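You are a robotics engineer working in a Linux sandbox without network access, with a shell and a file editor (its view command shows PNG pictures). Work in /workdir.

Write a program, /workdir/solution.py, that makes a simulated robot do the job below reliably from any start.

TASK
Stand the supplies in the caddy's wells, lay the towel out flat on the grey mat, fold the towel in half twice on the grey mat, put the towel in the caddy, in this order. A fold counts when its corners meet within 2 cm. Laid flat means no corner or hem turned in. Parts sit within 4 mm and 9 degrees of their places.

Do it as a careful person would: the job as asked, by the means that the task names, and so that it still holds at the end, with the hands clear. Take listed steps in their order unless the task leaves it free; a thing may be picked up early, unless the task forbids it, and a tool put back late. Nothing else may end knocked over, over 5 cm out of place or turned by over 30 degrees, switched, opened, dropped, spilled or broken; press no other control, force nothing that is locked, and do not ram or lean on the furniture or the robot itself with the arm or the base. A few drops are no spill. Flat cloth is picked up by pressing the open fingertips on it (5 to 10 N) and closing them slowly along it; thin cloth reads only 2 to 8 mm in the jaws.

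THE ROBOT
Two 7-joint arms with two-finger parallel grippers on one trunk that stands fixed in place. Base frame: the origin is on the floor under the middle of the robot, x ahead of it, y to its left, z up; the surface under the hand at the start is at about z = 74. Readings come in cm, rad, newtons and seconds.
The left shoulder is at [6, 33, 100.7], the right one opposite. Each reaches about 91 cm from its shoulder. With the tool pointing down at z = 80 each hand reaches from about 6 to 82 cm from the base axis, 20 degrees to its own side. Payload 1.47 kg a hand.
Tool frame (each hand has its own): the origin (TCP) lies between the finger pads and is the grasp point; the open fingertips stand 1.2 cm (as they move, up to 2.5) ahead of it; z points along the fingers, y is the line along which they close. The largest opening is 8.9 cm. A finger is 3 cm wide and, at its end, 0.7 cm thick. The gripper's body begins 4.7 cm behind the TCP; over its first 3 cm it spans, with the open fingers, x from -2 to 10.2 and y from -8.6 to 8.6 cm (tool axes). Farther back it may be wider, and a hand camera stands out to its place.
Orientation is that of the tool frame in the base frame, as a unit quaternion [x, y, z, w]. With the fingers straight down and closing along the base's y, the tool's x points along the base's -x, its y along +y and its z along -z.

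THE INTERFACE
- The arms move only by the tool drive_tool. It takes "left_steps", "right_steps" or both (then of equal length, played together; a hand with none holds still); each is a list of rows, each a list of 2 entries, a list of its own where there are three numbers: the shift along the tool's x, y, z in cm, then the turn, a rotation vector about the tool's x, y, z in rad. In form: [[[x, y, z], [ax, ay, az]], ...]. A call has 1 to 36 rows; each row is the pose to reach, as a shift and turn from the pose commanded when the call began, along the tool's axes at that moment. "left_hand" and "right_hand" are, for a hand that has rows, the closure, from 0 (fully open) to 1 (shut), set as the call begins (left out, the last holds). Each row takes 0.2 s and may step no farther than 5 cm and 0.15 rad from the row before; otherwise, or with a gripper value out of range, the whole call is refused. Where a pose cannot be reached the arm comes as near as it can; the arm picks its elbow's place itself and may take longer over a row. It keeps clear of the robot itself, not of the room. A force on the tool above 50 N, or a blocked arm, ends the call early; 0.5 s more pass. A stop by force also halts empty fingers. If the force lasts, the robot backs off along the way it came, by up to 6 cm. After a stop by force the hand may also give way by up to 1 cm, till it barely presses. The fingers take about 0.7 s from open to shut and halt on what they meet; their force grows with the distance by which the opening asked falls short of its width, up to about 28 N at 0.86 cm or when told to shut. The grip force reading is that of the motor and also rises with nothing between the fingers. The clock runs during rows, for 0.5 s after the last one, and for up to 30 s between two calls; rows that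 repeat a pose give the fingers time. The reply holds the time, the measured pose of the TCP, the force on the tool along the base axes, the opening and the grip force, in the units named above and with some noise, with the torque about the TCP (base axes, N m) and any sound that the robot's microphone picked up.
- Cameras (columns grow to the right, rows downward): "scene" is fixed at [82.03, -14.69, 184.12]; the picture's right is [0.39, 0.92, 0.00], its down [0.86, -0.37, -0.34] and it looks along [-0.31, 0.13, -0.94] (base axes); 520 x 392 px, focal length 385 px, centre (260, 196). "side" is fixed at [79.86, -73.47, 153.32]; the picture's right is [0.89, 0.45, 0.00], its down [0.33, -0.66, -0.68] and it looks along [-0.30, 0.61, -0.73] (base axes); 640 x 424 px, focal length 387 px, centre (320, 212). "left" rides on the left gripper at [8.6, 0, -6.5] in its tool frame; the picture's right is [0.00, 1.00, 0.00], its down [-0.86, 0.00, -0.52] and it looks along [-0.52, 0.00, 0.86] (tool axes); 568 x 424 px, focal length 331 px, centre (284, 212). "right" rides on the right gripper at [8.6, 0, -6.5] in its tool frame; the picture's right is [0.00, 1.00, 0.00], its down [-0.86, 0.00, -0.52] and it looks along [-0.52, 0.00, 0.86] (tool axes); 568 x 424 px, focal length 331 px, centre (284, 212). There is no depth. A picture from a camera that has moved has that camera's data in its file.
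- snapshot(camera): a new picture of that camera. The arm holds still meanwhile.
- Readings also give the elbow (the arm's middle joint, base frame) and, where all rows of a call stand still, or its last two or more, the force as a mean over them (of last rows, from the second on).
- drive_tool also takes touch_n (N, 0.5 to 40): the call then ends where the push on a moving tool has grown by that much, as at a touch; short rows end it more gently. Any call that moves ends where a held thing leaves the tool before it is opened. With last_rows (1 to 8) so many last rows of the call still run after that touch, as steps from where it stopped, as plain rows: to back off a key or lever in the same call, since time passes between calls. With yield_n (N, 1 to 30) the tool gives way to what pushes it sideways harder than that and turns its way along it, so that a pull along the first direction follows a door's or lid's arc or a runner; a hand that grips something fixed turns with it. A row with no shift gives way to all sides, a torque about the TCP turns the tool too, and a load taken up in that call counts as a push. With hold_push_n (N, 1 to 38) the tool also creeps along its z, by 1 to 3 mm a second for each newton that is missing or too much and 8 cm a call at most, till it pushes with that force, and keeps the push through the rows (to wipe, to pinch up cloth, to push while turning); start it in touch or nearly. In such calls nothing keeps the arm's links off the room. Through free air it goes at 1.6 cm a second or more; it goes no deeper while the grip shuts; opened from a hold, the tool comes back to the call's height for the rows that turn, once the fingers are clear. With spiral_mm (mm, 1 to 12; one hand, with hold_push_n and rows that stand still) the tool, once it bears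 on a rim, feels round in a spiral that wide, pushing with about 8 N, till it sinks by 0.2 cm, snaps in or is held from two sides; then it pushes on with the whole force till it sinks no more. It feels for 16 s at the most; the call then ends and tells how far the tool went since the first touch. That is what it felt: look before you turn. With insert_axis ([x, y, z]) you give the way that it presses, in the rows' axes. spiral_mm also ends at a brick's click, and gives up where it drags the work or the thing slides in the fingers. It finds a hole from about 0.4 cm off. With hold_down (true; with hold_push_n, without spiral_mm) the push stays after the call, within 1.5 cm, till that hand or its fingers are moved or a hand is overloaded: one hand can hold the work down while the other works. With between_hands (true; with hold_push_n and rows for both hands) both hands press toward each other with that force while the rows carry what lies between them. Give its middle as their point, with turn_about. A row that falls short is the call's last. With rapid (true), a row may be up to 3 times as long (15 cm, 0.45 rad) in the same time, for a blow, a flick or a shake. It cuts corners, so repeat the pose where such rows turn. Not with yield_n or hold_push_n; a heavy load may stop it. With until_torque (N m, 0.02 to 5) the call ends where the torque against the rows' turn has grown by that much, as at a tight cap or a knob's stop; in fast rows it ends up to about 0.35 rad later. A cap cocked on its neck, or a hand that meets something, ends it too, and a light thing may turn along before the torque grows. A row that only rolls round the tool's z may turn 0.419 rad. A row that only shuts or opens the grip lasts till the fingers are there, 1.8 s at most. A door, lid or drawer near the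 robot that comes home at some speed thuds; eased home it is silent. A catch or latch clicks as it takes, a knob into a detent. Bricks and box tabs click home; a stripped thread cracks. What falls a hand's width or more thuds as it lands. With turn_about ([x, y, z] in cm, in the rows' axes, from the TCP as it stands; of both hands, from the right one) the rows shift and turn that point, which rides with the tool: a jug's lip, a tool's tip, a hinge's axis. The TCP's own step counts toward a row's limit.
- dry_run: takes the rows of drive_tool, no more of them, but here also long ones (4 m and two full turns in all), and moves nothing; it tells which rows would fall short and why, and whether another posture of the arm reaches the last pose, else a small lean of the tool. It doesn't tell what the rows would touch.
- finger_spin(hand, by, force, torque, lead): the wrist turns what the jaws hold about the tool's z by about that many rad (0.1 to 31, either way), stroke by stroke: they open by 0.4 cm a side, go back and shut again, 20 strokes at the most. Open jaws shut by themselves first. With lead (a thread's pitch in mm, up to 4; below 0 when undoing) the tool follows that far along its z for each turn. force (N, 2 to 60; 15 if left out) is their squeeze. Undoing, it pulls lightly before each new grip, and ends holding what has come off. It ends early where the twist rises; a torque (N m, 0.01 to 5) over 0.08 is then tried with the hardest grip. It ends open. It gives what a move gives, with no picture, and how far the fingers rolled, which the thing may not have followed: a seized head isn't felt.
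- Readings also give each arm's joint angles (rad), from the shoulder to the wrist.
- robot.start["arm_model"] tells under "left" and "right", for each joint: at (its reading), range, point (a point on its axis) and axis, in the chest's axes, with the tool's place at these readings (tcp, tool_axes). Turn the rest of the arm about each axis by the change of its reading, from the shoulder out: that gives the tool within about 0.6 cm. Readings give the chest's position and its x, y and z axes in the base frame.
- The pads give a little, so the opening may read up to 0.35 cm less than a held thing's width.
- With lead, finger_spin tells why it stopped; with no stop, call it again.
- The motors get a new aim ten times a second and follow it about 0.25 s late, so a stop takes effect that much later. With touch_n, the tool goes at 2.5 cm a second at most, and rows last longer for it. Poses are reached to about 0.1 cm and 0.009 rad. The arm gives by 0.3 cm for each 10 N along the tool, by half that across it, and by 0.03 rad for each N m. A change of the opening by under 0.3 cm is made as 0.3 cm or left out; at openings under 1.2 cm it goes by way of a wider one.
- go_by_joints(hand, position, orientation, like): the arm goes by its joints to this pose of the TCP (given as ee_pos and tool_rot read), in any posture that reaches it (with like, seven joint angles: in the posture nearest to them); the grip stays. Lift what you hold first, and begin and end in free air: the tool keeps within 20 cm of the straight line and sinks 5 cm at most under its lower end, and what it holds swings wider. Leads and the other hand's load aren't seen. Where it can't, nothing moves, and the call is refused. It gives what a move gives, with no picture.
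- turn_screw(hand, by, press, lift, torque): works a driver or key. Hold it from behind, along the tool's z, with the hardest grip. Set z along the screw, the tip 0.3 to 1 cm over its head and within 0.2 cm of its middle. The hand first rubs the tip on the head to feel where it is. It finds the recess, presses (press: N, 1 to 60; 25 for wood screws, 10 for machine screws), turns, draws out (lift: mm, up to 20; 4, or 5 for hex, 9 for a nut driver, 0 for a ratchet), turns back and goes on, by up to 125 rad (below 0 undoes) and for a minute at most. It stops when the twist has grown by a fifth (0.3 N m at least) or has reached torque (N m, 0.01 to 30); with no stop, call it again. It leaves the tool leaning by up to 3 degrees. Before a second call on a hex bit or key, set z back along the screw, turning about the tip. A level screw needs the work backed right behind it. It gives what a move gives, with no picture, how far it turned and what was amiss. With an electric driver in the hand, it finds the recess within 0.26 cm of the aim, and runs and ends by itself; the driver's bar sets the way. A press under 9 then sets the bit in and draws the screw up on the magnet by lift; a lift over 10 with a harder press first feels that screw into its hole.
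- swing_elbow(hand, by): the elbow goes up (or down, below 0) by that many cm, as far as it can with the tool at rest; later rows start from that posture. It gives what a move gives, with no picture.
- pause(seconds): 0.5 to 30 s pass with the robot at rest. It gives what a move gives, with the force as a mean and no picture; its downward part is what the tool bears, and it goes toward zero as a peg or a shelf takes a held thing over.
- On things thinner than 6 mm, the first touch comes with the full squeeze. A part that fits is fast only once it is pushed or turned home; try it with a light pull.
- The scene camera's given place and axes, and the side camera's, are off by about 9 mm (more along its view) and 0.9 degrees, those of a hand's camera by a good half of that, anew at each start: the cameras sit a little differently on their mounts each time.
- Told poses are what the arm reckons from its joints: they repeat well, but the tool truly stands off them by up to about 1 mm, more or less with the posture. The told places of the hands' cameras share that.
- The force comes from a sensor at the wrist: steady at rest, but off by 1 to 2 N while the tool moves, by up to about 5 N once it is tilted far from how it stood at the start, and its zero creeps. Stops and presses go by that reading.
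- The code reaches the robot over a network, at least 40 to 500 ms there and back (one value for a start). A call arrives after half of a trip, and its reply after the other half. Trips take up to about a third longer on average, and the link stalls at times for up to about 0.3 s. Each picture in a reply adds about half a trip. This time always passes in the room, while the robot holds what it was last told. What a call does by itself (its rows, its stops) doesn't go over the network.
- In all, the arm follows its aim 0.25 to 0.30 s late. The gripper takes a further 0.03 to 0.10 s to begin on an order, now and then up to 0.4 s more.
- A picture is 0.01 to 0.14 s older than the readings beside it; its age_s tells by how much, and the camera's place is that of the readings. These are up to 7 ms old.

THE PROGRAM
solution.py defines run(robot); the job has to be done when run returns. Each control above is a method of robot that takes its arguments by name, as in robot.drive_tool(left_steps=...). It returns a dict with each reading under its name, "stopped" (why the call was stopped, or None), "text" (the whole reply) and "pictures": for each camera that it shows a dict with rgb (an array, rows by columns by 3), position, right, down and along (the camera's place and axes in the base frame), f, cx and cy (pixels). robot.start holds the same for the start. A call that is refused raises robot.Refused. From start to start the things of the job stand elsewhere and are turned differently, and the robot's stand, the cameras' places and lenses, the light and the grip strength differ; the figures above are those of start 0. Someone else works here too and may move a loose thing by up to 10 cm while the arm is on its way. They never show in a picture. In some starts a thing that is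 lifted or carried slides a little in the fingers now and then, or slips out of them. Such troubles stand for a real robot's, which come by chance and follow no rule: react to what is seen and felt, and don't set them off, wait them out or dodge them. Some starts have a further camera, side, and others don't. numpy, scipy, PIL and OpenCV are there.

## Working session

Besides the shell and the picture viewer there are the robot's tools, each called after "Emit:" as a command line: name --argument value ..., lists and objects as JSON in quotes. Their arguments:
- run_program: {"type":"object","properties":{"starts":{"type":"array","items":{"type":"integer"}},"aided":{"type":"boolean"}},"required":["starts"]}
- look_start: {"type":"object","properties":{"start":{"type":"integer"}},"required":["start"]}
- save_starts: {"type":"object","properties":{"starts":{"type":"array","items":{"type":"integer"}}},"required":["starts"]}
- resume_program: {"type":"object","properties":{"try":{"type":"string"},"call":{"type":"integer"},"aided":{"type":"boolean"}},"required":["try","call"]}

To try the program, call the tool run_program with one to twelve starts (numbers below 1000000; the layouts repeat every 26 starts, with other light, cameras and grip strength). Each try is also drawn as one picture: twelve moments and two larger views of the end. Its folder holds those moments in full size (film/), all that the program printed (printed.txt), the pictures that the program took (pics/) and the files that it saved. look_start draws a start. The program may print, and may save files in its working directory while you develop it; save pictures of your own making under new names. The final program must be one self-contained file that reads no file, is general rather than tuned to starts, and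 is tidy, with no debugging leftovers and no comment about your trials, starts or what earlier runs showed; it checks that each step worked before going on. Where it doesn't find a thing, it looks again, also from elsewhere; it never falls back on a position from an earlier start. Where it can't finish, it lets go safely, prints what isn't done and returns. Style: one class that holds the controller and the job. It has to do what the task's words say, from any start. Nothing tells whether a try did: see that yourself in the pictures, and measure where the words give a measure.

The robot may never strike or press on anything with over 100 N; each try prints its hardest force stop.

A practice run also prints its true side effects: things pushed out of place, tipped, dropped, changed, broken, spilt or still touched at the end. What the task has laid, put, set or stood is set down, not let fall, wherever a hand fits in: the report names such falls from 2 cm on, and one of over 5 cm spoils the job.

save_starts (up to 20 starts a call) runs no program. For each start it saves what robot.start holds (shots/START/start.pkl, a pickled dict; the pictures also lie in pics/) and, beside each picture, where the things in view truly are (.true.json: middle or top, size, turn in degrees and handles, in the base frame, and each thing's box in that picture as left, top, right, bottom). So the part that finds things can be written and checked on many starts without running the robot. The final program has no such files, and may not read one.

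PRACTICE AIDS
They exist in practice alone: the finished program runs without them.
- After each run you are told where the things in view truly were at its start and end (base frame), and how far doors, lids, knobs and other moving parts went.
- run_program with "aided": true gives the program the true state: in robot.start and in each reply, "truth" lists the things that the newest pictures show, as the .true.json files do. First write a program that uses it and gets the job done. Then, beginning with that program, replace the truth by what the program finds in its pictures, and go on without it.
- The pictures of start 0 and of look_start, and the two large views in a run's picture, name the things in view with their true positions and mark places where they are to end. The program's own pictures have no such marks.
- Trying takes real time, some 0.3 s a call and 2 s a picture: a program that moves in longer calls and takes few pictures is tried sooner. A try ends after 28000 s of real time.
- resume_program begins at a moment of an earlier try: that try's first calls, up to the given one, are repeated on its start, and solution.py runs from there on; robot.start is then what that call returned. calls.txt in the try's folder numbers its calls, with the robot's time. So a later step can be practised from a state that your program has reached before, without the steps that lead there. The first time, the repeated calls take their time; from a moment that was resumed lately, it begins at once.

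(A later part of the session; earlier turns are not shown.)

```bash
cd /workdir && cat src/c_see.py
```

```text
    # ---------------------------------------------------------------- seeing

    def develop(self, shot, position, axes):
        """A picture, balanced on its bright neutral pixels, with its camera's pose."""
        rgb = cv2.GaussianBlur(shot["rgb"].astype(np.float32) / 255, (0, 0), 0.8)
        some = rgb[::4, ::4].reshape(-1, 3)
        some = some[np.ptp(some, axis=1) <= np.maximum(0.25 * some.max(1), 0.02)]
        white = np.median(some[some.sum(1) >= np.percentile(some.sum(1), 60)], 0)
        lens = np.array([[shot["f"], 0, shot["cx"]], [0, shot["f"], shot["cy"]], [0, 0, 1]])
        return Record(rgb=rgb / white, position=position, lens=lens @ axes.T, likeness={},
                      hidden=np.zeros(rgb.shape[:2], bool))

    def picture(self, camera):
        shot = self.robot.snapshot(camera=camera)["pictures"][camera]
        if camera not in HANDS:
            axes = np.column_stack([shot["right"], shot["down"], shot["along"]])
            return self.develop(shot, shot["position"] - TABLE, axes)
        return self.hand_picture(camera, shot, self.tcp(camera), self.axes(camera), self.opening(camera))

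    def hand_picture(self, hand, shot, tcp, axes, opening):
        offset, camera = self.mounts[hand]
        pic = self.develop(shot, tcp + axes @ offset, axes @ camera)
        tips = box((-1.5, 1.5), (-0.48 * opening, 0.48 * opening), (TIP - 1.25 * (opening / WIDE) ** 2,))
        tips = self.pixels(pic, tcp + tips @ axes.T - pic.position)
        top, left, right = int(tips[2:, 1].min()), int(tips[0, 0]), int(tips[1, 0])
        pic.hidden[top:, :left] = pic.hidden[top:, right:] = True
        return pic

    @staticmethod
    def pixels(pic, rays):
        uvw = rays @ pic.lens.T
        return (uvw[..., :2] / np.maximum(uvw[..., 2:], 1e-3)).astype(np.float32)

    @staticmethod
    def ground(pic, uv, z):
        """Where the rays of these pixels meet the height z."""
        rays = np.c_[uv, np.ones(len(uv))] @ np.linalg.inv(pic.lens).T
        return (pic.position + rays * ((pic.position[2] - z) / np.maximum(-rays[:, 2], 1e-3))[:, None])[:, :2]

    @staticmethod
    def likeness(pic, colour):
        """How much each pixel has that colour, from 0 to 1; not a number behind the fingers."""
        if colour not in pic.likeness:
            hue, saturation, value = cv2.split(cv2.cvtColor(pic.rgb.astype(np.float32), cv2.COLOR_RGB2HSV))
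            shade = np.log(pic.rgb.sum(2) + 0.05)
            if colour == "dark":
                like = ramp(value, 0.72, 0.25) * ramp(saturation * value, 0.2, 0.12)
            elif colour == "slate":
                coolness = (pic.rgb[..., 2] - pic.rgb[..., 0]) / (value + 0.05)
                like = ramp(value, 0.75, 0.4) * ramp(saturation * value, 0.2, 0.12) * ramp(coolness, -0.2, 0)
            elif colour == "light":
                like = shade
            elif colour == "crease":
                like = np.hypot(cv2.Sobel(shade, -1, 1, 0), cv2.Sobel(shade, -1, 0, 1))
                like /= np.percentile(np.append(like[Job.likeness(pic, "blue") > 0.5], 1), 50) + 1e-6
            elif colour == "grey":
                like = ramp(pic.rgb[..., 0], 1.05, 0.6) * ramp(saturation, 0.3, 0.2)
            else:
                first, last, pale, full = COLOURS[colour]
                off = abs(wrap(hue - (first + last) / 2, 360)) - (last - first) / 2
                like = ramp(off, 3, -3) * ramp(saturation, pale, full)
            pic.likeness[colour] = np.where(pic.hidden, np.nan, like).astype(np.float32)
        return pic.likeness[colour]

    def match(self, thing, pics, places, turns, margin, strict=False):
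        """Scores poses by the step in colour across the outlines that they would have.

        Strictly scored, the corner of some larger thing of that colour counts for nothing.
        """
        steps = (np.arange(3 + int(thing.radius)) + 0.5)[:, None] / (3 + int(thing.radius))
        score, views = 0, 0
        for pic in pics:
            for colour, weight, points in thing.parts:
                rays = places[:, None] + points @ turns.swapaxes(1, 2) - pic.position
                depth = np.maximum(-rays[..., 2:], 0.1)
                plan = rays[..., :2] / depth
                ring = np.take_along_axis(plan, (plan @ COMPASS).argmax(1)[..., None], 1)
                sides = np.roll(ring, -1, 1) - ring
                length = norm(sides)
                pose, k = np.nonzero(length)
                out = sides[pose, k, ::-1] * [1, -1] / length[pose, k, None]
                out *= np.maximum(margin / depth.mean(1), 0.004)[pose]
                on = ring[pose, k, None] + sides[pose, k, None] * steps
                inner, outer = (self.sample(pic, colour, on + s * out[:, None]) for s in (-1, 1))
                share = length[pose, k] / length.sum(1)[pose]
                step = inner - outer * (2 if strict and weight > 0.2 and thing.radius < 10 else 1)
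                score += weight * np.bincount(pose, share * np.nan_to_num(step).mean(1), len(places))
                views += np.bincount(pose, share * np.isfinite(step).mean(1), len(places)) / len(thing.parts)
        return score / (np.maximum(views, (1 + len(pics)) / 2) if strict else len(pics))

    def sample(self, pic, colour, plan):
        uv = self.pixels(pic, np.insert(plan, 2, -1, -1))
        flat = np.resize(uv, (uv.size // 2000 + 1, 1000, 2))
        values = cv2.remap(self.likeness(pic, colour), flat, None, cv2.INTER_LINEAR, borderValue=np.nan)
        return values.ravel()[:uv.size // 2].reshape(uv.shape[:-1])

    def fit(self, thing, pics, places, turns, spread, free=ON_TABLE, anchor=0.0):
        """The best pose near the given ones, by random trials that narrow step by step.

        An anchor keeps the first pose in whatever respect the pictures tell nothing.
        """
        places, turns = np.reshape(places, (-1, 3)), np.reshape(turns, (-1, 3, 3))
        first, facing = places[0], turns[0, :, 0]
        best = np.argsort(-self.match(thing, pics, places, turns, spread, True))[:64]
        places, turns = places[best], turns[best]
        for size in np.geomspace(spread, 0.015, 6 * len(free)):
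            count = len(places)
            change = self.random.normal(0, size, (count, max(16, 80 * len(free) // count), len(free))) @ free
            change[:, 0] = 0
            tries = change.shape[1]
            change = change.reshape(-1, 6)
            places = places.repeat(tries, 0) + change[:, :3]
            turns = turn(change[:, 3:] / thing.radius) @ turns.repeat(tries, 0)
            strayed = abs(places - first).sum(1) + 0.5 * thing.radius * norm(turns[..., 0] - facing)
            score = (self.match(thing, pics, places, turns, max(size, 0.12)) - anchor * strayed).reshape(count, tries)
            best = (np.arange(count) * tries + score.argmax(1))[np.argsort(-score.max(1))[:(count + 1) // 2]]
            places, turns = places[best], turns[best]
        score = self.match(thing, pics, places[:1], turns[:1], 0.35, True)[0]
        return Record(place=places[0], turn=turns[0], score=score)

    def locate(self, thing, pics, near, radius, rest=np.eye(3), floor=lambda xy: 0):
        """Fits a thing, resting that way, to the patches of its colour within a circle."""
        colour, _, points = thing.parts[0]
        heights = (points - (thing.hull @ rest[2]).min() * rest[2]) @ rest[2]
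        found = [near[:2]]
        for pic in pics:
            uv = np.argwhere(self.likeness(pic, colour) > 0.4)[:, ::-1]
            xy = self.ground(pic, uv, self.random.uniform(heights.min(), heights.max(), len(uv)))
            found.append(xy[norm(xy - near[:2]) < radius])
        xy = self.random.choice(np.vstack(found), 3000)
        turns = spin(self.random.uniform(0, 2 * np.pi, len(xy))) @ rest
        xy = xy - (turns @ points.mean(0))[:, :2]
        places = np.c_[xy, np.zeros(len(xy)) + floor(xy) - (thing.hull @ rest[2]).min()]
        return self.fit(thing, pics, places, turns, 0.2 * thing.radius)

    def set_mount(self, hand, shots):
        """Corrects the place of a hand's camera by where its open fingertips show."""
        shot, axes = self.robot.start["pictures"][hand], self.robot.start[hand + "_tool_rot"]
        axes = Rotation.from_quat(axes).as_matrix().T
        offset = axes @ (shot["position"] - np.array(self.robot.start[hand + "_ee_pos"]))
        camera = axes @ np.column_stack([shot["right"], shot["down"], shot["along"]])
        pics = [self.develop(shot, DOWN @ offset, DOWN @ camera) for shot in shots]
        free = np.vstack([np.eye(6)[:3], np.r_[0, 0, 0, 0.2 * unit(DOWN @ offset)]])
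        found = self.fit(FINGERS, pics, self.random.normal(0, 0.5, (500, 3)), [np.eye(3)] * 500, 0.4, free)
        back = DOWN @ found.turn.T
        self.mounts[hand] = back @ (DOWN @ offset - found.place), back @ DOWN @ camera
        return found.score
```

```bash
cd /workdir && cat src/d_supplies.py
```

```text
    # ---------------------------------------------------------------- getting to know the table

    def prepare(self):
        for hand in HANDS:
            self.park(hand)
            shots = [self.robot.start["pictures"][hand]]
            for twist in (0, 1.3, -2.6):
                self.go(hand, self.pose(hand) + [0, 0, 0, twist, 0, 0], opening=WIDE)
                shots.append(self.robot.snapshot(camera=hand)["pictures"][hand])
            self.set_mount(hand, shots)
            self.go(hand, self.pose(hand) + [0, 0, 0, 1.3, 0, 0])

    def search(self, thing, enough, near=np.array([48, 0]), radius=90):
        """Finds the caddy or the mat in a circle: from the scene camera, else along the table; then from near."""
        for y in (None, *sorted((15, -15, 45, -45), key=lambda y: abs(y - near[1]))):
            xy = np.array([48, y or 0])
            if y is not None:
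                self.use(self.nearer(xy))
            pic = self.picture("scene") if y is None else self.look(self.nearer(xy), xy, 55, lean=0.3)
            guess = self.locate(thing, [pic], near, radius)
            if guess.score > enough / 2 and 25 < guess.place[0] < 75 and norm(guess.place[:2] - near[:2]) < radius:
                hand = self.nearer(guess.place)
                self.use(hand)
                pics = [self.look(hand, guess.place, 22 + thing.radius, twist) for twist in (-1.3, 1.3)]
                found = max((self.fit(thing, pics, guess.place, spin(k * np.pi / 2) @ guess.turn, 2.0)
                             for k in range(4)), key=lambda found: found.score)
                if found.score > enough:
                    return found
        return None

    def find_caddy(self):
        self.caddy = self.search(CADDY, 0.36)
        if self.caddy is None:
            raise RuntimeError("the caddy was not found")
        self.parked.discard("right")

    def in_caddy(self, x, y, z=0.0):
        return self.caddy.place + self.caddy.turn @ [x, y, z]

    def floor(self, xy):
        inside = abs((xy - self.caddy.place[:2]) @ self.caddy.turn[:2, :2]) < [12.5, 13.75]
        return CADDY_FLOOR * inside.all(-1)

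    # ---------------------------------------------------------------- the supplies

    def well(self, name):
        thing = SUPPLIES[name]
        return Record(place=self.in_caddy(thing.well, WELLS_Y, CADDY_FLOOR + thing.middle),
                      turn=self.caddy.turn @ spin(np.pi / 2))

    def is_seated(self, name, found):
        return norm(found.place - self.well(name).place) < 0.6 and found.turn[2, 2] > 0.97

    def is_in_bin(self, found):
        return norm(found.place[:2] - self.in_caddy(0, BIN_Y)[:2]) < 5

    def list_supplies(self):
        """Looks over the table beside and beyond the wells for supplies that stand there."""
        pics = []
        for x, y, twist in ((-4, 18, 0.4), (14, 20, -0.5), (28, 12, 0.4)):
            xy = self.in_caddy(x, y)
            self.use(self.nearer(xy))
            pics.append(self.look(self.nearer(xy), xy, 44, twist, 0.15))
        for name, thing in SUPPLIES.items():
            found = self.locate(thing, pics, self.in_caddy(14, 12), 35, floor=self.floor)
            if found.score > 0.15:
                self.places[name] = found

    @staticmethod
    def likeliest(fits, expected):
        """The best fit; between like ones, that in which the thing's top points as expected."""
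        return max(fits, key=lambda found: found.score + 0.1 * (found.turn[:, 2] @ expected.turn[:, 2] > 0.9))

    def rest_fit(self, thing, pics, near, radius, expected):
        """The best fit among all the ways in which a thing can rest on the table."""
        return self.likeliest([self.locate(thing, pics, near, radius, rest, self.floor) for rest in RESTS], expected)

    def propped_fit(self, thing, pics, found, guess):
        """The best fit of a thing that leans on something, near a fit on the table or a first guess."""
        middle, seeds = thing.parts[0][2].mean(0), ((found, 3.0), (found, 3.0), (found, 0.3), (guess, 0.3))
        turns = np.vstack([turn(self.random.normal(0, size, (2000, 3))) @ seed.turn for seed, size in seeds])
        middles = np.repeat([seed.place + seed.turn @ middle for seed, _ in seeds], 2000, 0)
        places = middles - turns @ middle + self.random.normal([0, 0, 0.7], 0.9, middles.shape)
        clear = places[:, 2] + (turns[:, 2] @ thing.hull.T).min(1) > -0.5
        return self.fit(thing, pics, places[clear], turns[clear], 0.7, ANY_WAY)

    def examine(self, name, guess, expected):
        """Looks at a supply from three sides to tell how it stands or lies."""
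        thing, xy, hand = SUPPLIES[name], guess.place[:2], self.nearer(guess.place)
        self.use(hand)
        pics = [self.look(hand, xy, 26 if self.floor(xy) else 40, twist) for twist in (-2.0, 0, 2.0)]
        if norm(xy - self.caddy.place[:2]) < 15:
            self.follow_caddy(pics)
        found = self.rest_fit(thing, pics, xy, 6, expected)
        propped = self.propped_fit(thing, pics, found, guess)
        found, free = (propped, ANY_WAY) if propped.score > found.score + 0.12 else (found, ON_TABLE)
        if abs(found.turn[2, 2]) < 0.9 or free is ANY_WAY:
            middle, other = thing.parts[0][2].mean(0), found.turn @ turn([np.pi, 0, 0])
            flipped = self.fit(thing, pics, found.place + (found.turn - other) @ middle, other, 0.3, free)
            found = self.likeliest([found, flipped], expected)
        return found

    def hunt(self, name):
        """Finds a supply that is not where it was last seen, wherever and however it lies."""
        last, doubts = self.places.pop(name, self.well(name)), []
        spots = [self.in_caddy(x, y) for x in (0, 25, 42) for y in (-32, -5, 22)]
        for xy in sorted([last.place, *spots], key=lambda xy: norm(xy - last.place)):
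            self.use(self.nearer(xy))
            guess = self.rest_fit(SUPPLIES[name], [self.look(self.nearer(xy), xy, 46, lean=0.3)], xy, 30, last)
            if guess.score > 0.3 and all(norm(guess.place - seen.place) > 4 for seen in doubts):
                doubts.append(self.examine(name, guess, last))
                if doubts[-1].score > 0.6:
                    break
        found = max(doubts, key=lambda found: found.score, default=None)
        if found is None or found.score < 0.35:
            raise RuntimeError(f"the {name} was not found")
        self.places[name] = found

    def clutter(self, name):
        """Points on the caddy and on the other supplies, which the hand has to miss."""
        xs, ys = np.arange(-12.5, 13), np.linspace(-13.75, 6.85, 21)
        points = np.vstack([box(xs, ys[[0, -1]], (3,)), box(xs[[0, -1]], ys, (3,)), box(xs, (8.5, 12), (2,))])
        points = [self.caddy.place + points @ self.caddy.turn.T]
        for other, found in self.places.items():
            if other != name:
                hull = SUPPLIES[other].hull
                hull = np.vstack([hull, (hull[:, None] + hull).reshape(-1, 3)[::1 + len(hull) // 4] / 2])
                points.append(found.place + hull @ found.turn.T)
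        return np.vstack(points)

    def strain(self, hand, pose, opening, clutter):
        """How awkward a pose is: near clutter or the table, leaning, twisted or hard to reach."""
        axes = attitude(pose[3], pose[4:])
        x, y, z = ((clutter - pose[:3]) @ axes).T
        y = abs(y) - opening / 2
        fingers = np.max([abs(x) - 1.6, -y, 0.9 * (y - 0.8 + 0.48 * z), z], 0)
        body = np.max([-3.5 - x, x - 10.5, y - 4.5, z + 7], 0)
        camera = pose[:3] + axes @ [10.2, 0, -7.2]
        gap = min(np.minimum(fingers, body).min(), camera[2] - 1.5)
        outward = ((camera - self.caddy.place) @ self.caddy.turn[:, :2] - [45, 28]).max()
        twist = abs(pose[3] - self.bearing(hand, pose) - np.pi)
        span, lean = self.span(hand, pose[:3], pose[4:]), norm(pose[4:])
        return (3 * max(0.7 - gap, 0) + 0.15 * max(outward, 0) + lean + 20 * max(lean - 1.1, 0)
                + 0.15 * twist + 5 * max(twist - 2.3, 0) + max(span - SPAN, 0) + 0.3 * max(24 - span, 0))

    def grips(self, name, found):
        """Ways to take a supply: the closing line's yaw, the width, and the tilt seen along it."""
        thing, axis = SUPPLIES[name], found.turn[:, 2]
        if thing.sides > 4 and abs(axis[2]) < 0.985:
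            lines = [(angle(axis), thing.size[0])]
        elif thing.sides > 4:
            lines = [(k * np.pi / 6, thing.size[0]) for k in range(6)]
        else:
            level = abs(found.turn[2, :2]).min() + 0.15
            lines = [(angle(found.turn[:, k]) + np.pi / 2, thing.size[k]) for k in (0, 1) if abs(found.turn[2, k]) < level]
        return [(yaw + half, width, np.arctan2(axis[:2] @ heading(yaw + half), axis[2]))
                for yaw, width in lines for half in (0, np.pi)]

    def goals(self, name, found, yaw, tilt):
        """Where a supply so gripped may go next: (price, place, the hand's yaw, its new tilt).

        One that stands goes to its well. One that has fallen is laid in the bin, where a
        leaning hand has room to take it and stand it up.
        """
        thing, square = SUPPLIES[name], angle(self.caddy.turn[:, 0]) + np.pi / 2
        if found.turn[2, 2] > 0.985:
            first = square + (yaw - angle(found.turn[:, 0]) if thing.sides <= 4 else 0)
            return [(0, None, first + k * 2 * np.pi / thing.sides, 0) for k in range(thing.sides)]
        side = np.sign(tilt)
        return [*[(0, self.in_caddy(0, BIN_Y - 2), square + k * np.pi / 6, 0) for k in range(12)],
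                (4, self.in_caddy(0, BIN_Y), square + (np.pi if side > 0 else 0), side * np.pi / 2),
                (8, self.in_caddy(0, BIN_Y), square, side * np.pi)]

    def plan(self, name, found):
        """The easiest pair of a grip on a supply and a place to put it."""
        thing, clutter, plans = SUPPLIES[name], self.clutter(name), []
        stands = found.turn[2, 2] > 0.985
        foot = found.place[2] + (thing.hull @ found.turn[2]).min()
        for hand in HANDS:
            for yaw, width, tilt in self.grips(name, found):
                yaw = self.easy(hand, found.place, yaw)
                ahead = -heading(yaw)
                outward = ahead * np.sign(ahead @ heading(self.bearing(hand, found.place)))
                for lean in (0, 1.05) if self.is_in_bin(found) and not stands else (0,):
                    grip = self.reach(hand, spot(found.place, foot + 3.5, yaw, ahead * lean), outward)
                    axes = attitude(yaw, grip[4:])
                    grip[:3] = found.place + axes[:, 2] * 0.6
                    grip[2] = max(grip[2], foot + (thing.grip if stands else 0.3) + 1.5 * abs(axes[2, 0]))
                    cost = (self.strain(hand, grip, width + 2, clutter) + 0.7 * (hand in self.parked)
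                            + 0.8 * (width > thing.size[1]))
                    for price, xy, new_yaw, new_tilt in self.goals(name, found, yaw, tilt):
                        plan = Record(hand=hand, grip=grip, width=width, xy=xy, lean=grip[4:] @ ahead - tilt + new_tilt,
                                      yaw=new_yaw - angle(self.caddy.turn[:, 0]),
                                      place=axes.T @ (found.place - grip[:3]), turn=axes.T @ found.turn)
                        plan.cost = cost + price + self.strain(hand, self.put_pose(name, plan), width + 1, clutter)
                        plans.append(plan)
        return min(plans, key=lambda plan: plan.cost)

    def put_pose(self, name, plan):
        """The hand's pose at which the thing it holds rests at its goal."""
        xy = self.well(name).place if plan.xy is None else plan.xy
        yaw = self.easy(plan.hand, xy, plan.yaw + angle(self.caddy.turn[:, 0]))
        lean = -heading(yaw) * plan.lean
        axes = attitude(yaw, lean)
        z = CADDY_FLOOR - (SUPPLIES[name].hull @ (axes @ plan.turn)[2]).min()
        return np.r_[np.r_[xy[:2], z] - axes @ plan.place, yaw, lean]

    def pick(self, name):
        """Takes a supply where it was last seen; gives the plan it was taken by, or None."""
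        thing, found = SUPPLIES[name], self.places[name]
        plan = self.plan(name, found)
        hand, top = plan.hand, found.place[2] + (thing.hull @ found.turn[2]).max()
        self.use(hand)
        twist = plan.grip[3] - self.bearing(hand, plan.grip) - np.pi
        pics = [self.look(hand, found.place, 25, twist - np.copysign(0.9, twist))]
        seen = self.fit(thing, pics, found.place, found.turn, 0.8)
        if seen.score < 0.3:
            return None
        plan = self.plan(name, seen)
        if plan.hand != hand:
            hand = plan.hand
            self.use(hand)
        hover = plan.grip + UP * (top + 1.3 + 1.5 * np.sin(norm(plan.grip[4:])) - plan.grip[2])
        if not self.travel(hand, hover, opening=plan.width + 2):
            return None
        pics.append(self.picture(hand))
        found = self.places[name] = self.fit(thing, pics, seen.place, seen.turn, 0.3)
        if self.match(thing, pics[1:], found.place[None], found.turn[None], 0.3)[0] < 0.25:
            return None
        twist = wrap(angle((found.turn @ seen.turn.T)[:, 0])) if thing.sides <= 4 or found.turn[2, 2] < 0.985 else 0
        grip = spot(plan.grip[:2] + (found.place - seen.place)[:2], plan.grip[2], plan.grip[3] + twist,
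                    spin(twist)[:2, :2] @ plan.grip[4:])
        self.go(hand, grip + UP * (hover[2] - grip[2]), grip, step=1.0, settle=1, touch_n=4)
        short = self.pose(hand)[2] - grip[2]
        if short > 1:
            return None
        plan.place -= self.axes(hand)[2] * short
        self.hold([hand], 2, plan.width - 0.3)
        self.hold([hand], 2, 0)
        return plan if self.holds(plan) else None

    def holds(self, plan):
        return abs(self.opening(plan.hand) - plan.width) < 0.45

    def follow_caddy(self, pics):
        """Keeps track of the caddy, which slides at a light push."""
        found = self.fit(CADDY, pics, self.caddy.place, self.caddy.turn, 0.5, anchor=0.03)
        anew = self.locate(CADDY, pics, self.caddy.place, 25) if found.score < 0.2 else found
        self.caddy = anew if anew.score > found.score + 0.15 else found

    def bring(self, name, plan, height, pics):
        """Brings the held supply that high over its goal, and looks where the caddy is."""
        hand, put = plan.hand, self.put_pose(name, plan)
        there = self.travel(hand, put + UP * height, put[2] + height, step=3.5)
        self.places[name] = Record(place=np.r_[self.pose(hand)[:2], 0], turn=self.axes(hand) @ plan.turn)
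        if not there or not self.holds(plan):
            return False
        pics.append(self.picture(hand))
        self.follow_caddy(pics)
        return True

    def put(self, name, plan):
        """Sets the held supply down at its goal; tells whether it came to rest there."""
        hand, pics = plan.hand, []
        if not all(self.bring(name, plan, height, pics) for height in (CARRY, 4.5)):
            return False
        put, down = self.put_pose(name, plan), (-self.axes(hand)[2]).tolist()
        self.go(hand, *[put + UP * 3.5] * 3, put - UP * 0.7, step=0.35, touch_n=2.5)
        touch = self.pose(hand)[2]
        if plan.xy is None and touch > put[2] + 0.3:
            feel = dict(spiral_mm=4) if touch > put[2] + RIM - 0.4 else {}
            self.hold([hand], 3, hold_push_n=6, insert_axis=down, **feel)
            if self.pose(hand)[2] > max(put[2] + RIM, touch - 0.8) - 0.4:
                plan.xy = self.in_caddy(0, BIN_Y)
                return self.put(name, plan)
        self.hold([hand], 2, plan.width + 1)
        self.go(hand, self.pose(hand) + UP * 3, self.pose(hand) + UP * 8, step=2.5)
        return True

    def shows_seated(self, name, pic, enough):
        well = self.well(name)
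        found = self.fit(SUPPLIES[name], [pic], well.place, well.turn, 0.2, np.eye(6)[:2])
        return found.score > enough and self.is_seated(name, found)

    def looks_seated(self, name, hand):
        self.rise(hand, 18, opening=WIDE, settle=2)
        pic = self.picture(hand)
        self.follow_caddy([pic])
        return self.shows_seated(name, pic, 0.45)

    def look_at_caddy(self):
        """A picture across the bin toward the wells."""
        xy = self.in_caddy(0, 1)
        hand = self.nearer(xy)
        self.use(hand)
        twist = wrap(angle(self.caddy.turn[:, 1]) - self.bearing(hand, xy) - np.pi)
        pic = self.look(hand, xy, 38, np.clip(twist, -2, 2))
        self.follow_caddy([pic])
        return pic

    def empty_wells(self, pic):
        return [name for name in SUPPLIES if not self.shows_seated(name, pic, 0.25)]

    def stand_supply(self, name):
        for _ in range(14):
            if name not in self.places:
                self.hunt(name)
            if self.is_seated(name, self.places[name]):
                return
            plan = self.pick(name)
            if plan and self.put(name, plan) and plan.xy is None and self.looks_seated(name, plan.hand):
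                self.places[name] = self.well(name)
                return
            self.let_go()
            self.hunt(name)
        raise RuntimeError(f"the {name} does not stand in its well")

    def stand_supplies(self):
        self.find_caddy()
        self.list_supplies()
        for name in SUPPLIES:
            self.stand_supply(name)
        for name in self.empty_wells(self.look_at_caddy()):
            self.hunt(name)
            self.stand_supply(name)

    def let_go(self):
        """Sets down what a hand may still hold, opens it and lifts it clear."""
        for hand in HANDS:
            if hand not in self.parked:
                if self.is_shut(hand) and self.opening(hand) > 0.1:
                    self.go(hand, self.pose(hand) * (1 - UP) + UP, step=1.0, touch_n=3)
                self.hold([hand], 2, min(self.opening(hand) + 2, WIDE))
                self.rise(hand, 14, step=3)
```

```bash
cd /workdir && cat src/e_spread.py
```

```text
    # ---------------------------------------------------------------- handling cloth

    def find_mat(self):
        """Finds the mat, beside the bin first, and plans the towel's place on it within both hands' reach."""
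        self.mat = self.search(MAT, 0.15, self.in_caddy(0, -40), 30) or self.search(MAT, 0.25)
        if self.mat is None:
            raise RuntimeError("the grey mat was not found")
        self.main = self.nearer(self.mat.place)
        self.other = "left" if self.main == "right" else "right"
        self.side = 1 if self.other == "left" else -1
        self.mat.axes = spin(wrap(angle(self.mat.turn[:, 0]), np.pi / 2))[:2, :2] * [1, self.side]
        self.bed = np.clip([self.farthest(92) - 24, (6 - self.farthest(86)) / 3], [-8.4, 0], [-2, 1.7])
        aside = ramp(abs(self.mat.place[1]), 28, 44)    # there one arm has to keep from under the other
        self.line = Record(first=self.on_mat(min(8 * aside - 17, self.farthest(82.5, 17)), 13 + 4 * aside),
                           along=self.way(*heading(-0.79 - 0.14 * aside)), out=self.way(*heading(0.78 - 0.14 * aside)))

    def farthest(self, radius, y=19):
        """How far out along its side of the mat the farther hand gets within that radius."""
        x, y = (self.on_mat(0, y) - SHOULDER[self.other][:2]) @ self.mat.axes
        return np.sqrt(max(radius ** 2 - y ** 2, 0)) - x

    def way(self, x, y):
        """A direction on the mat: x away from the robot, y toward the farther hand's side."""
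        return self.mat.axes @ [x, y]

    def on_mat(self, x, y):
        return self.mat.place[:2] + self.way(x, y)

    def outline(self, pic, height=0.3, limit=22):
        """The towel's outline at that height, and which of its points are real edges.

        Blue that lies more than limit past the caddy's middle is not the towel's.
        """
        teal = cv2.erode((self.likeness(pic, "teal") > 0.5).astype(np.uint8), np.ones((5, 5), np.uint8))
        self.foreign = self.ground(pic, 5 * np.argwhere(teal[::5, ::5])[:, ::-1], 2)
        mask = (self.likeness(pic, "blue") > 0.5).astype(np.uint8)
        uv = np.argwhere(mask)
        mask[tuple(uv.T)] = (self.ground(pic, uv[:, ::-1], 0) - self.caddy.place[:2]) @ self.caddy.turn[:2, 1] < limit
        mask = cv2.morphologyEx(mask, cv2.MORPH_CLOSE, np.ones((5, 5), np.uint8))
        uv = max(cv2.findContours(mask, cv2.RETR_EXTERNAL, cv2.CHAIN_APPROX_NONE)[0],
                 key=cv2.contourArea, default=np.zeros((1, 1, 2), int))[:, 0]
        blind = cv2.dilate(pic.hidden.astype(np.uint8), np.ones((5, 5), np.uint8), borderValue=1)
        points = self.ground(pic, uv, height)
        return Record(points=points, real=blind[uv[:, 1], uv[:, 0]] == 0,
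                      area=cv2.contourArea(points.astype(np.float32)))

    def room(self, points):
        """How far these places are from the caddy, from other cloth and from overhanging the table."""
        outside = abs((points - self.caddy.place[:2]) @ self.caddy.turn[:2, :2]) - [12.5, 13.75]
        return np.min([norm(np.maximum(outside, 0)), norm(points[:, None] - self.foreign).min(1, initial=99),
                       (points - self.on_mat(-29, 0)) @ self.way(1, 0)], 0)

    def is_free(self, pose, opening):
        """Whether open fingers have room in that pose."""
        fingers = np.vstack([box((-1.5, 0, 1.5), np.linspace(-1, 1, 7) * (opening / 2 + thick), (z,))
                             for thick, z in ((0.8, 0), (2.1, -2.8))])
        return self.room((pose[:3] + fingers @ attitude(pose[3], pose[4:]).T)[:, :2]).min() > 0.7

    def survey(self, first, size=50):
        """The towel's whole outline, looked for at that place first."""
        for xy in (first, self.on_mat(0, 0), self.in_caddy(28, -5), self.in_caddy(0, 0), self.on_mat(25, -20 * self.side)):
            for distance in (size, size + 7, size + 14):
                hand = self.main if norm(xy[:2] - self.mat.place[:2]) < 30 else self.nearer(xy)
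                self.use(hand)
                seen = self.outline(self.look(hand, xy, distance, -self.bearing(hand, xy), 0.4))
                if seen.area < 70:
                    break
                if seen.real.all() or distance > size + 10:
                    return seen.points
                xy = (seen.points.min(0) + seen.points.max(0)) / 2
        raise RuntimeError("the towel was not found")

    def spot_corner(self, hand, corner, outward, radius=4.0, layers=1):
        """The corner near that place that juts out that way, as the hand's camera sees it now.

        Of several layers, it is the corner of the square that holds them all.
        """
        seen = self.outline(self.picture(hand), 0.3 if layers == 1 else 1.0)
        near = seen.points[seen.real & (norm(seen.points - corner) < radius)]
        tip = near[np.argmax(near @ outward)] if len(near) else None
        if tip is None or norm(tip - corner) > radius - 0.3:
            return None
        if layers == 1:
            return tip
        hems = heading(angle(outward) + np.array([-1, 1]) * np.pi / 4)
        return (near[norm(near - tip) < 2.5] @ hems.T).max(0) @ hems

    def pinch_pose(self, hand, middle, inward, opening, tilt):
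        """The pose in which open fingertips touch down across a hem; it leans along the hem if it must."""
        yaw = self.easy(hand, middle, angle(inward) + np.pi / 2, np.pi)
        along = across(inward) * np.sign(across(inward) @ heading(self.bearing(hand, middle)))
        pose = self.reach(hand, spot(middle, 2, yaw, inward * tilt), along)
        if norm(pose[4:]) > 0.8:
            pose = self.reach(hand, spot(middle, 2, yaw, inward * tilt))
        dip = abs(attitude(yaw, pose[4:])[2])
        return spot(middle + along * min(1.05, 2.8 * dip[0]), 0.3 + 1.5 * dip[0] + (opening / 2 + 0.7) * dip[1],
                    yaw, pose[4:])

    @staticmethod
    def above(pose, height):
        """The pose drawn back along the fingers to that much higher."""
        fingers = attitude(0, pose[4:])[:, 2]
        return pose + np.r_[fingers / min(fingers[2], -0.7) * height * [1, 1, 0], 0, 0, 0] + UP * height

    def has_cloth(self, *hands):
        return all(0.1 < self.opening(hand) < 3.5 for hand in hands)

    def pinch(self, hand, pose, opening, sweep=None):
        """Presses the open fingertips on the cloth, shuts them and lifts them a little.

        With a sweep, the hand follows the outer finger inward, which scoops up all layers of an edge.
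        """
        self.go(hand, *[self.above(pose, height) for height in (2.5, 1, 0.5)], opening=opening, touch_n=8)
        self.hold([hand], 5, hold_push_n=7)
        if sweep is None:
            self.hold([hand], 2, 0, hold_push_n=7)
        else:
            shift = np.r_[0.2 * opening * sweep, 0]
            for share in (0.7, 0.4, 0):
                row = [(shift @ self.axes(hand)).tolist(), [0, 0, 0]]
                self.drive({hand: [row] * 3}, opening * share, hold_push_n=7)
            pose = pose + np.r_[3 * shift, 0, 0, 0]
        self.go(hand, self.above(pose, 2), step=2)
        return self.has_cloth(hand)

    def aim(self, hand, corner, offset, inward, along, opening, tilt):
        """A pinch at that offset from a corner, or as little farther in as leaves the fingers free."""
        for extra in np.arange(0, 7, 0.5):
            for bite in (offset + extra * along, offset + extra * unit(inward + along)):
                pose = self.pinch_pose(hand, corner + bite, inward, opening, tilt)
                if self.is_free(pose, opening):
                    self.bites[hand] = bite
                    return pose
        return None

    def take_corner(self, hand, corner, inward, along=np.zeros(2), inset=1.0, opening=4.0, tilt=0.1,
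                    aside=1.6, radius=4.0, layers=1):
        """Pinches a corner after a close look: across the tip, or across a hem that runs along."""
        for more in (0, 0.6, 1.2):
            style = aside * along + (inset + more) * inward, inward, along, opening + more, tilt
            pose = self.aim(hand, corner, *style)
            if pose is None or not self.hover(hand, self.above(pose, 7), opening + more):
                return False
            corner = self.spot_corner(hand, corner, -unit(inward + along), radius, layers)
            pose = None if corner is None else self.aim(hand, corner, *style)
            if pose is None:
                return False
            if (self.pinch(hand, pose, opening + more, None if layers == 1 else inward)
                    and self.opening(hand) > PLY * (layers - 0.5)):
                return True
            self.hold([hand], 2, opening)
        return False

    def take_tip(self, hand, points, tip):
        """Pinches a tip of the outline; a hand that has to lean shuts across its lean."""
        inward = unit(points[norm(points - tip) < 6].mean(0) - tip)
        if norm(self.reach(hand, spot(tip, 2, 0))[4:]) < 0.05:
            return self.take_corner(hand, tip, inward, radius=7)
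        hems = sorted((heading(angle(inward) + half) for half in (np.pi / 4, -np.pi / 4)),
                      key=lambda hem: abs(hem @ heading(self.bearing(hand, tip))))
        return self.take_corner(hand, tip, *hems, radius=7)

    def take_edge(self, ends, **style):
        """Pinches both ends of a hem, given the other hand's end first, with the towel beyond it."""
        along = unit(ends[1] - ends[0])
        inward = across(along) * self.side
        return (self.take_corner(self.other, ends[0], inward, along, **style)
                and self.take_corner(self.main, ends[1], inward, -along, **style))

    def carry(self, ways, step=3.5, settle=0):
        """Moves hands that hold the towel; tells whether they still do."""
        return self.move(ways, step, settle) and self.has_cloth(*ways)

    def move_both(self, *pairs, **pace):
        return self.move(dict(zip((self.other, self.main), zip(*pairs))), **pace)

    def carry_both(self, *pairs, step=3.5, settle=0):
        return self.move_both(*pairs, step=step, settle=settle) and self.has_cloth(*HANDS)

    def release(self, *hands, opening=3.0):
        self.hold(hands, 2, opening)
        self.move({hand: [self.above(self.pose(hand), 3), self.pose(hand) + UP * 10] for hand in hands}, step=3)

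    def drop_towel(self):
        """Lets down on the mat whatever the hands hold of the towel."""
        ways = {}
        for hand, y in ((self.other, 12), (self.main, -12)):
            pose = self.pose(hand)
            if self.is_shut(hand) and self.has_cloth(hand) and pose[2] > 5:
                ways[hand] = [spot(self.on_mat(-12, y), height, pose[3]) for height in (pose[2], 4)]
            elif self.is_shut(hand):
                self.release(hand)
        if ways:
            self.move(ways, 3.5)
            self.release(*ways)

    def stretch(self, pair, most):
        """Draws the hands apart, with poses pair(width), until the cloth pulls; gives that width, or 0."""
        slack = None
        for width in np.arange(min(self.gap(), most - 4), most, 1.2):
            self.move_both(pair(width), step=2, settle=1)
            line = unit(self.tcp("right") - self.tcp("left"))
            pull = np.subtract(self.now["left_ft_force"], self.now["right_ft_force"]) @ line / 2
            slack = min(pull, 0.8) if slack is None else slack
            if pull > slack + 1.2:
                return (width - 0.7 * ramp(pull - slack, 2, 4)) * self.has_cloth(*HANDS)
        return 0

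    def gap(self):
        return norm(self.pose("left")[:3] - self.pose("right")[:3])

    # ---------------------------------------------------------------- spreading the towel

    def take_heap(self, points):
        """The main hand takes the towel by a tip that juts out, or else by its middle."""
        main, middle = self.main, points.mean(0)
        free = points[self.room(points) > 2]
        self.use(main)
        handy = unit(self.mat.place[:2] - middle) * min(norm(self.mat.place[:2] - middle) / 50, 0.5)
        for _ in range(3):
            if np.ptp(np.vstack([free, middle]), axis=0).max() < 4 or self.floor(middle):
                break
            tip = free[np.argmax(norm(free - middle) - np.maximum(norm(free - SHOULDER[main][:2]) - 76, 0)
                                 + (free - middle) @ (handy + self.random.normal(0, 0.1, 2)))]
            if self.take_tip(main, points, tip):
                return True
            free = free[norm(free - tip) > 12]
        aim = self.reach(main, spot(middle, 2, self.bearing(main, middle) + np.pi))
        return self.hover(main, aim + UP * 12, 5) and self.pinch(main, aim, 5)

    def lay_long(self):
        """Hangs the towel from the main hand and draws it down in a line across the mat."""
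        main, pose, first, along = self.main, self.pose(self.main), self.line.first, self.line.along
        yaw = self.easy(main, first, angle(along) + np.pi / 2, np.pi)
        far = max(run for run in range(30, 59) if run == 30 or norm(first + along * run - SHOULDER[main][:2]) < 84)
        up = [spot(pose, 14, pose[3]), spot((pose[:2] + self.on_mat(12, 0)) / 2, 38, pose[3]), spot(first + along * far, 54, yaw)]
        down = [spot(first + along * run, height, yaw) for run, height in ((far, 51), (min(far, 48), 45), (21, 21), (2, 4), (0, 2))]
        if not self.carry({main: up}, settle=8) or not self.carry({main: down}):
            return False
        self.release(main)
        return True

    def find_diagonal(self, points):
        """Takes the towel by two opposite corners: whatever hangs lowest from a hand is a corner."""
        first, along = self.line.first, self.line.along
        held = self.take_heap(points)
        for _ in range(3):
            if not held or not self.lay_long():
                return False
            points = self.survey(first + along * 24, 58)
            tip = points[np.argmax(norm(points - first))]
            end = points[np.argmax(norm(points - tip))]
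            held = self.take_tip(self.main, points, tip)
            if held and norm(tip - end) > 46:
                return self.take_tip(self.other, points, end)
        return False

    def hem_line(self, pic, start, end):
        """How clearly a hem shows between two corners; one under another flap doesn't."""
        marks = start + np.linspace(0.25, 0.85, 25)[:, None, None] * (end - start)
        marks = marks + np.linspace(-1.2, 1.2, 17)[:, None] * across(unit(end - start))
        lines = np.nan_to_num(self.sample(pic, "crease", (marks - pic.position[:2]) / (pic.position[2] - 0.7)))
        return np.percentile(lines.max(1), 20)

    def find_long_hem(self):
        """Lays the towel, held by its diagonal, as two triangles; takes and lays the top one's long hem."""
        main, other, first, along, out = self.main, self.other, self.line.first, self.line.along, self.line.out
        yaws, width = [self.pose(hand)[3] for hand in (other, main)], self.gap() - 2

        def pair(width, off=21, height=30):
            return [spot(first + out * off + along * run, height, yaw) for run, yaw in zip((0, width), yaws)]

        width = self.carry_both(pair(width, 2, 14), pair(width)) and self.stretch(pair, 55)
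        legs = (21, 26), (11, 13), (-1, 3), (-3, 1.5)
        if not width or not self.carry_both(*[pair(width - 1, *leg) for leg in legs], step=3):
            return False
        self.release(main)
        pic, held = self.look(main, first + along * 25 + out * 12, 44, lean=0.4), self.pose(other)[:2]
        points = self.outline(pic).points
        flaps = -99 * ((points - held) @ out < 10)
        far, near = (points[np.argmax(points @ (out + share * along) + flaps)] for share in (0.6, -0.6))
        end = points[np.argmax(points @ (along - 0.3 * out))]
        far_line = self.hem_line(pic, held, far) * (max(30, norm(far - end) - 2) < norm(far - held) < 44)
        near_line = self.hem_line(pic, end, near) * (max(33, norm(near - held) + 3) < norm(near - end) < 44)
        if near_line > max(far_line, 2 * (far_line > 0)) and norm(near - SHOULDER[other][:2]) < 85:
            if not self.take_tip(main, points, end):
                return False
            self.release(other)
            return self.take_tip(other, points, near) and self.lay(False)
        return far_line > 0 and self.take_tip(main, points, far) and self.lay(False, True)

    def lay(self, toward, steep=False):
        """Hangs the towel from the long hem that the hands hold, and lays it across the mat."""
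        hands, (x, y) = (self.other, self.main), self.bed - [0, 0.4]
        starts, width = [self.pose(hand) for hand in hands], self.gap() - 3
        square = angle(self.way(1, 0)) + np.pi / 2
        yaws = [pose[3] + wrap(square - pose[3], np.pi) * (not steep) for pose in starts]

        def pair(width, ahead=3 if toward else -12 - x, height=36):
            return [spot(self.on_mat(x + ahead, y + half * width), height, yaw) for half, yaw in zip((0.5, -0.5), yaws)]

        if toward or not steep:
            lift = [[spot(pose, 12, pose[3]) for pose in starts]]
        else:
            over, slack = self.on_mat(-10, y - 8), starts[1] + 0.08 * (starts[0] - starts[1])
            high = np.sqrt(max(width ** 2 - norm(over - starts[0][:2]) ** 2, 100))
            lift = [[starts[0], spot(slack, 8, yaws[1])], [starts[0], spot(over, high + 2, yaws[1])],
                    [starts[0] + UP * 18, spot(over, high + 20, yaws[1])]]
        width = self.carry_both(*lift, pair(width)) and self.stretch(pair, 42)
        if not width:
            return False
        far = self.farthest(92.2 if toward else 89.2, y + width / 2) - x
        first = min(far, 22) if toward else -25.5 - x
        legs = (((first, 31), (first - 9, 24), (0, 12), (-10, 3), (-14, 1.2)) if toward else
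                ((first + 10, 25), (min(far, first + 37), 4)))
        self.carry_both(pair(width - 0.7, first, 34 if toward else 33), step=3, settle=4)
        if not self.has_cloth(*hands) or not self.move_both(*[pair(width - 0.7, *leg) for leg in legs], step=3):
            return False
        if toward:
            self.hold(hands, 2, 3.5)
            back = np.r_[self.way(-5, 0), 0, 0, 0, 0]
            lows = [spot(pose, 0.9 + 1.5 * np.sin(norm(pose[4:])), pose[3], pose[4:]) for pose in map(self.pose, hands)]
            self.move({hand: [low, low + back, low + back + UP * 10] for hand, low in zip(hands, lows)}, step=2)
        else:
            self.release(*hands)
        return True

    def measure(self, points):
        """An outline as four corners (near ones first, the other hand's first) and its faults."""
        local = (points - self.mat.place[:2]) @ self.mat.axes
        order = [np.argmax(local @ way) for way in ((-1, 1), (-1, -1), (1, -1), (1, 1))]
        corners, bows, fills = points[order], [], []
        contour = points.astype(np.float32)
        for k, corner in enumerate(corners):
            along = unit(corners[k - 3] - corner + 1e-6)
            marks = corner + np.linspace(0.1, 0.9, 17)[:, None] * (corners[k - 3] - corner)
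            bows.append(max(abs(cv2.pointPolygonTest(contour, mark.tolist(), True)) for mark in marks))
            ring = points[abs(norm(points - corner) - 3) < 0.3] - corner
            fills.append(np.ptp(wrap(np.arctan2(ring[:, 1], ring[:, 0]) - angle(along))) if len(ring) else np.pi)
        return Record(corners=corners, sides=norm(np.roll(corners, -1, 0) - corners), bows=np.array(bows),
                      angles=np.degrees(fills), area=cv2.contourArea(contour), local=local[order])

    def is_flat(self, shape):
        return (shape.area > 1190 and (abs(shape.sides - [39.6, 31.3, 39.6, 31.3]) < 1.4).all()
                and shape.bows.max() < 1.3 and shape.angles.max() < 112)

    def has_near_hem(self, shape):
        return (33 < shape.sides[0] < 43 and shape.bows[0] < 6 and shape.area > 900
                and shape.local[:2, 0].min() > -27.5 and norm(shape.corners[0] - SHOULDER[self.other][:2]) < 84)

    def spread(self, xy):
        """Works on the towel, last seen at that place, until it lies flat in its place; gives its shape.

        The hem that trails in a lay comes out straight, so laying toward and away take turns.
        """
        toward, lays = False, 0
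        bounds = [25, 22.5] + ramp(self.bed[0], -6, -8.4) * np.array([1.6, 1.1])    # wider at the limit of reach
        while self.rounds > 0:
            self.rounds -= 1
            points, xy = self.survey(xy), self.on_mat(*self.bed)
            shape = self.measure(points)
            flat = self.is_flat(shape)
            if flat and (abs(shape.local) < bounds).all():
                return shape
            if lays < 6 and self.has_near_hem(shape):
                toward = flat or not toward
                held = self.take_edge(shape.corners[:2], inset=0.9, opening=3.4)
                laid, lays = held and self.lay(toward), lays + (1 if held else 4)
            else:
                toward, lays = False, 0
                laid = self.find_diagonal(points) and self.find_long_hem()
            if not laid:
                self.drop_towel()
        raise RuntimeError("the towel did not come right")
```

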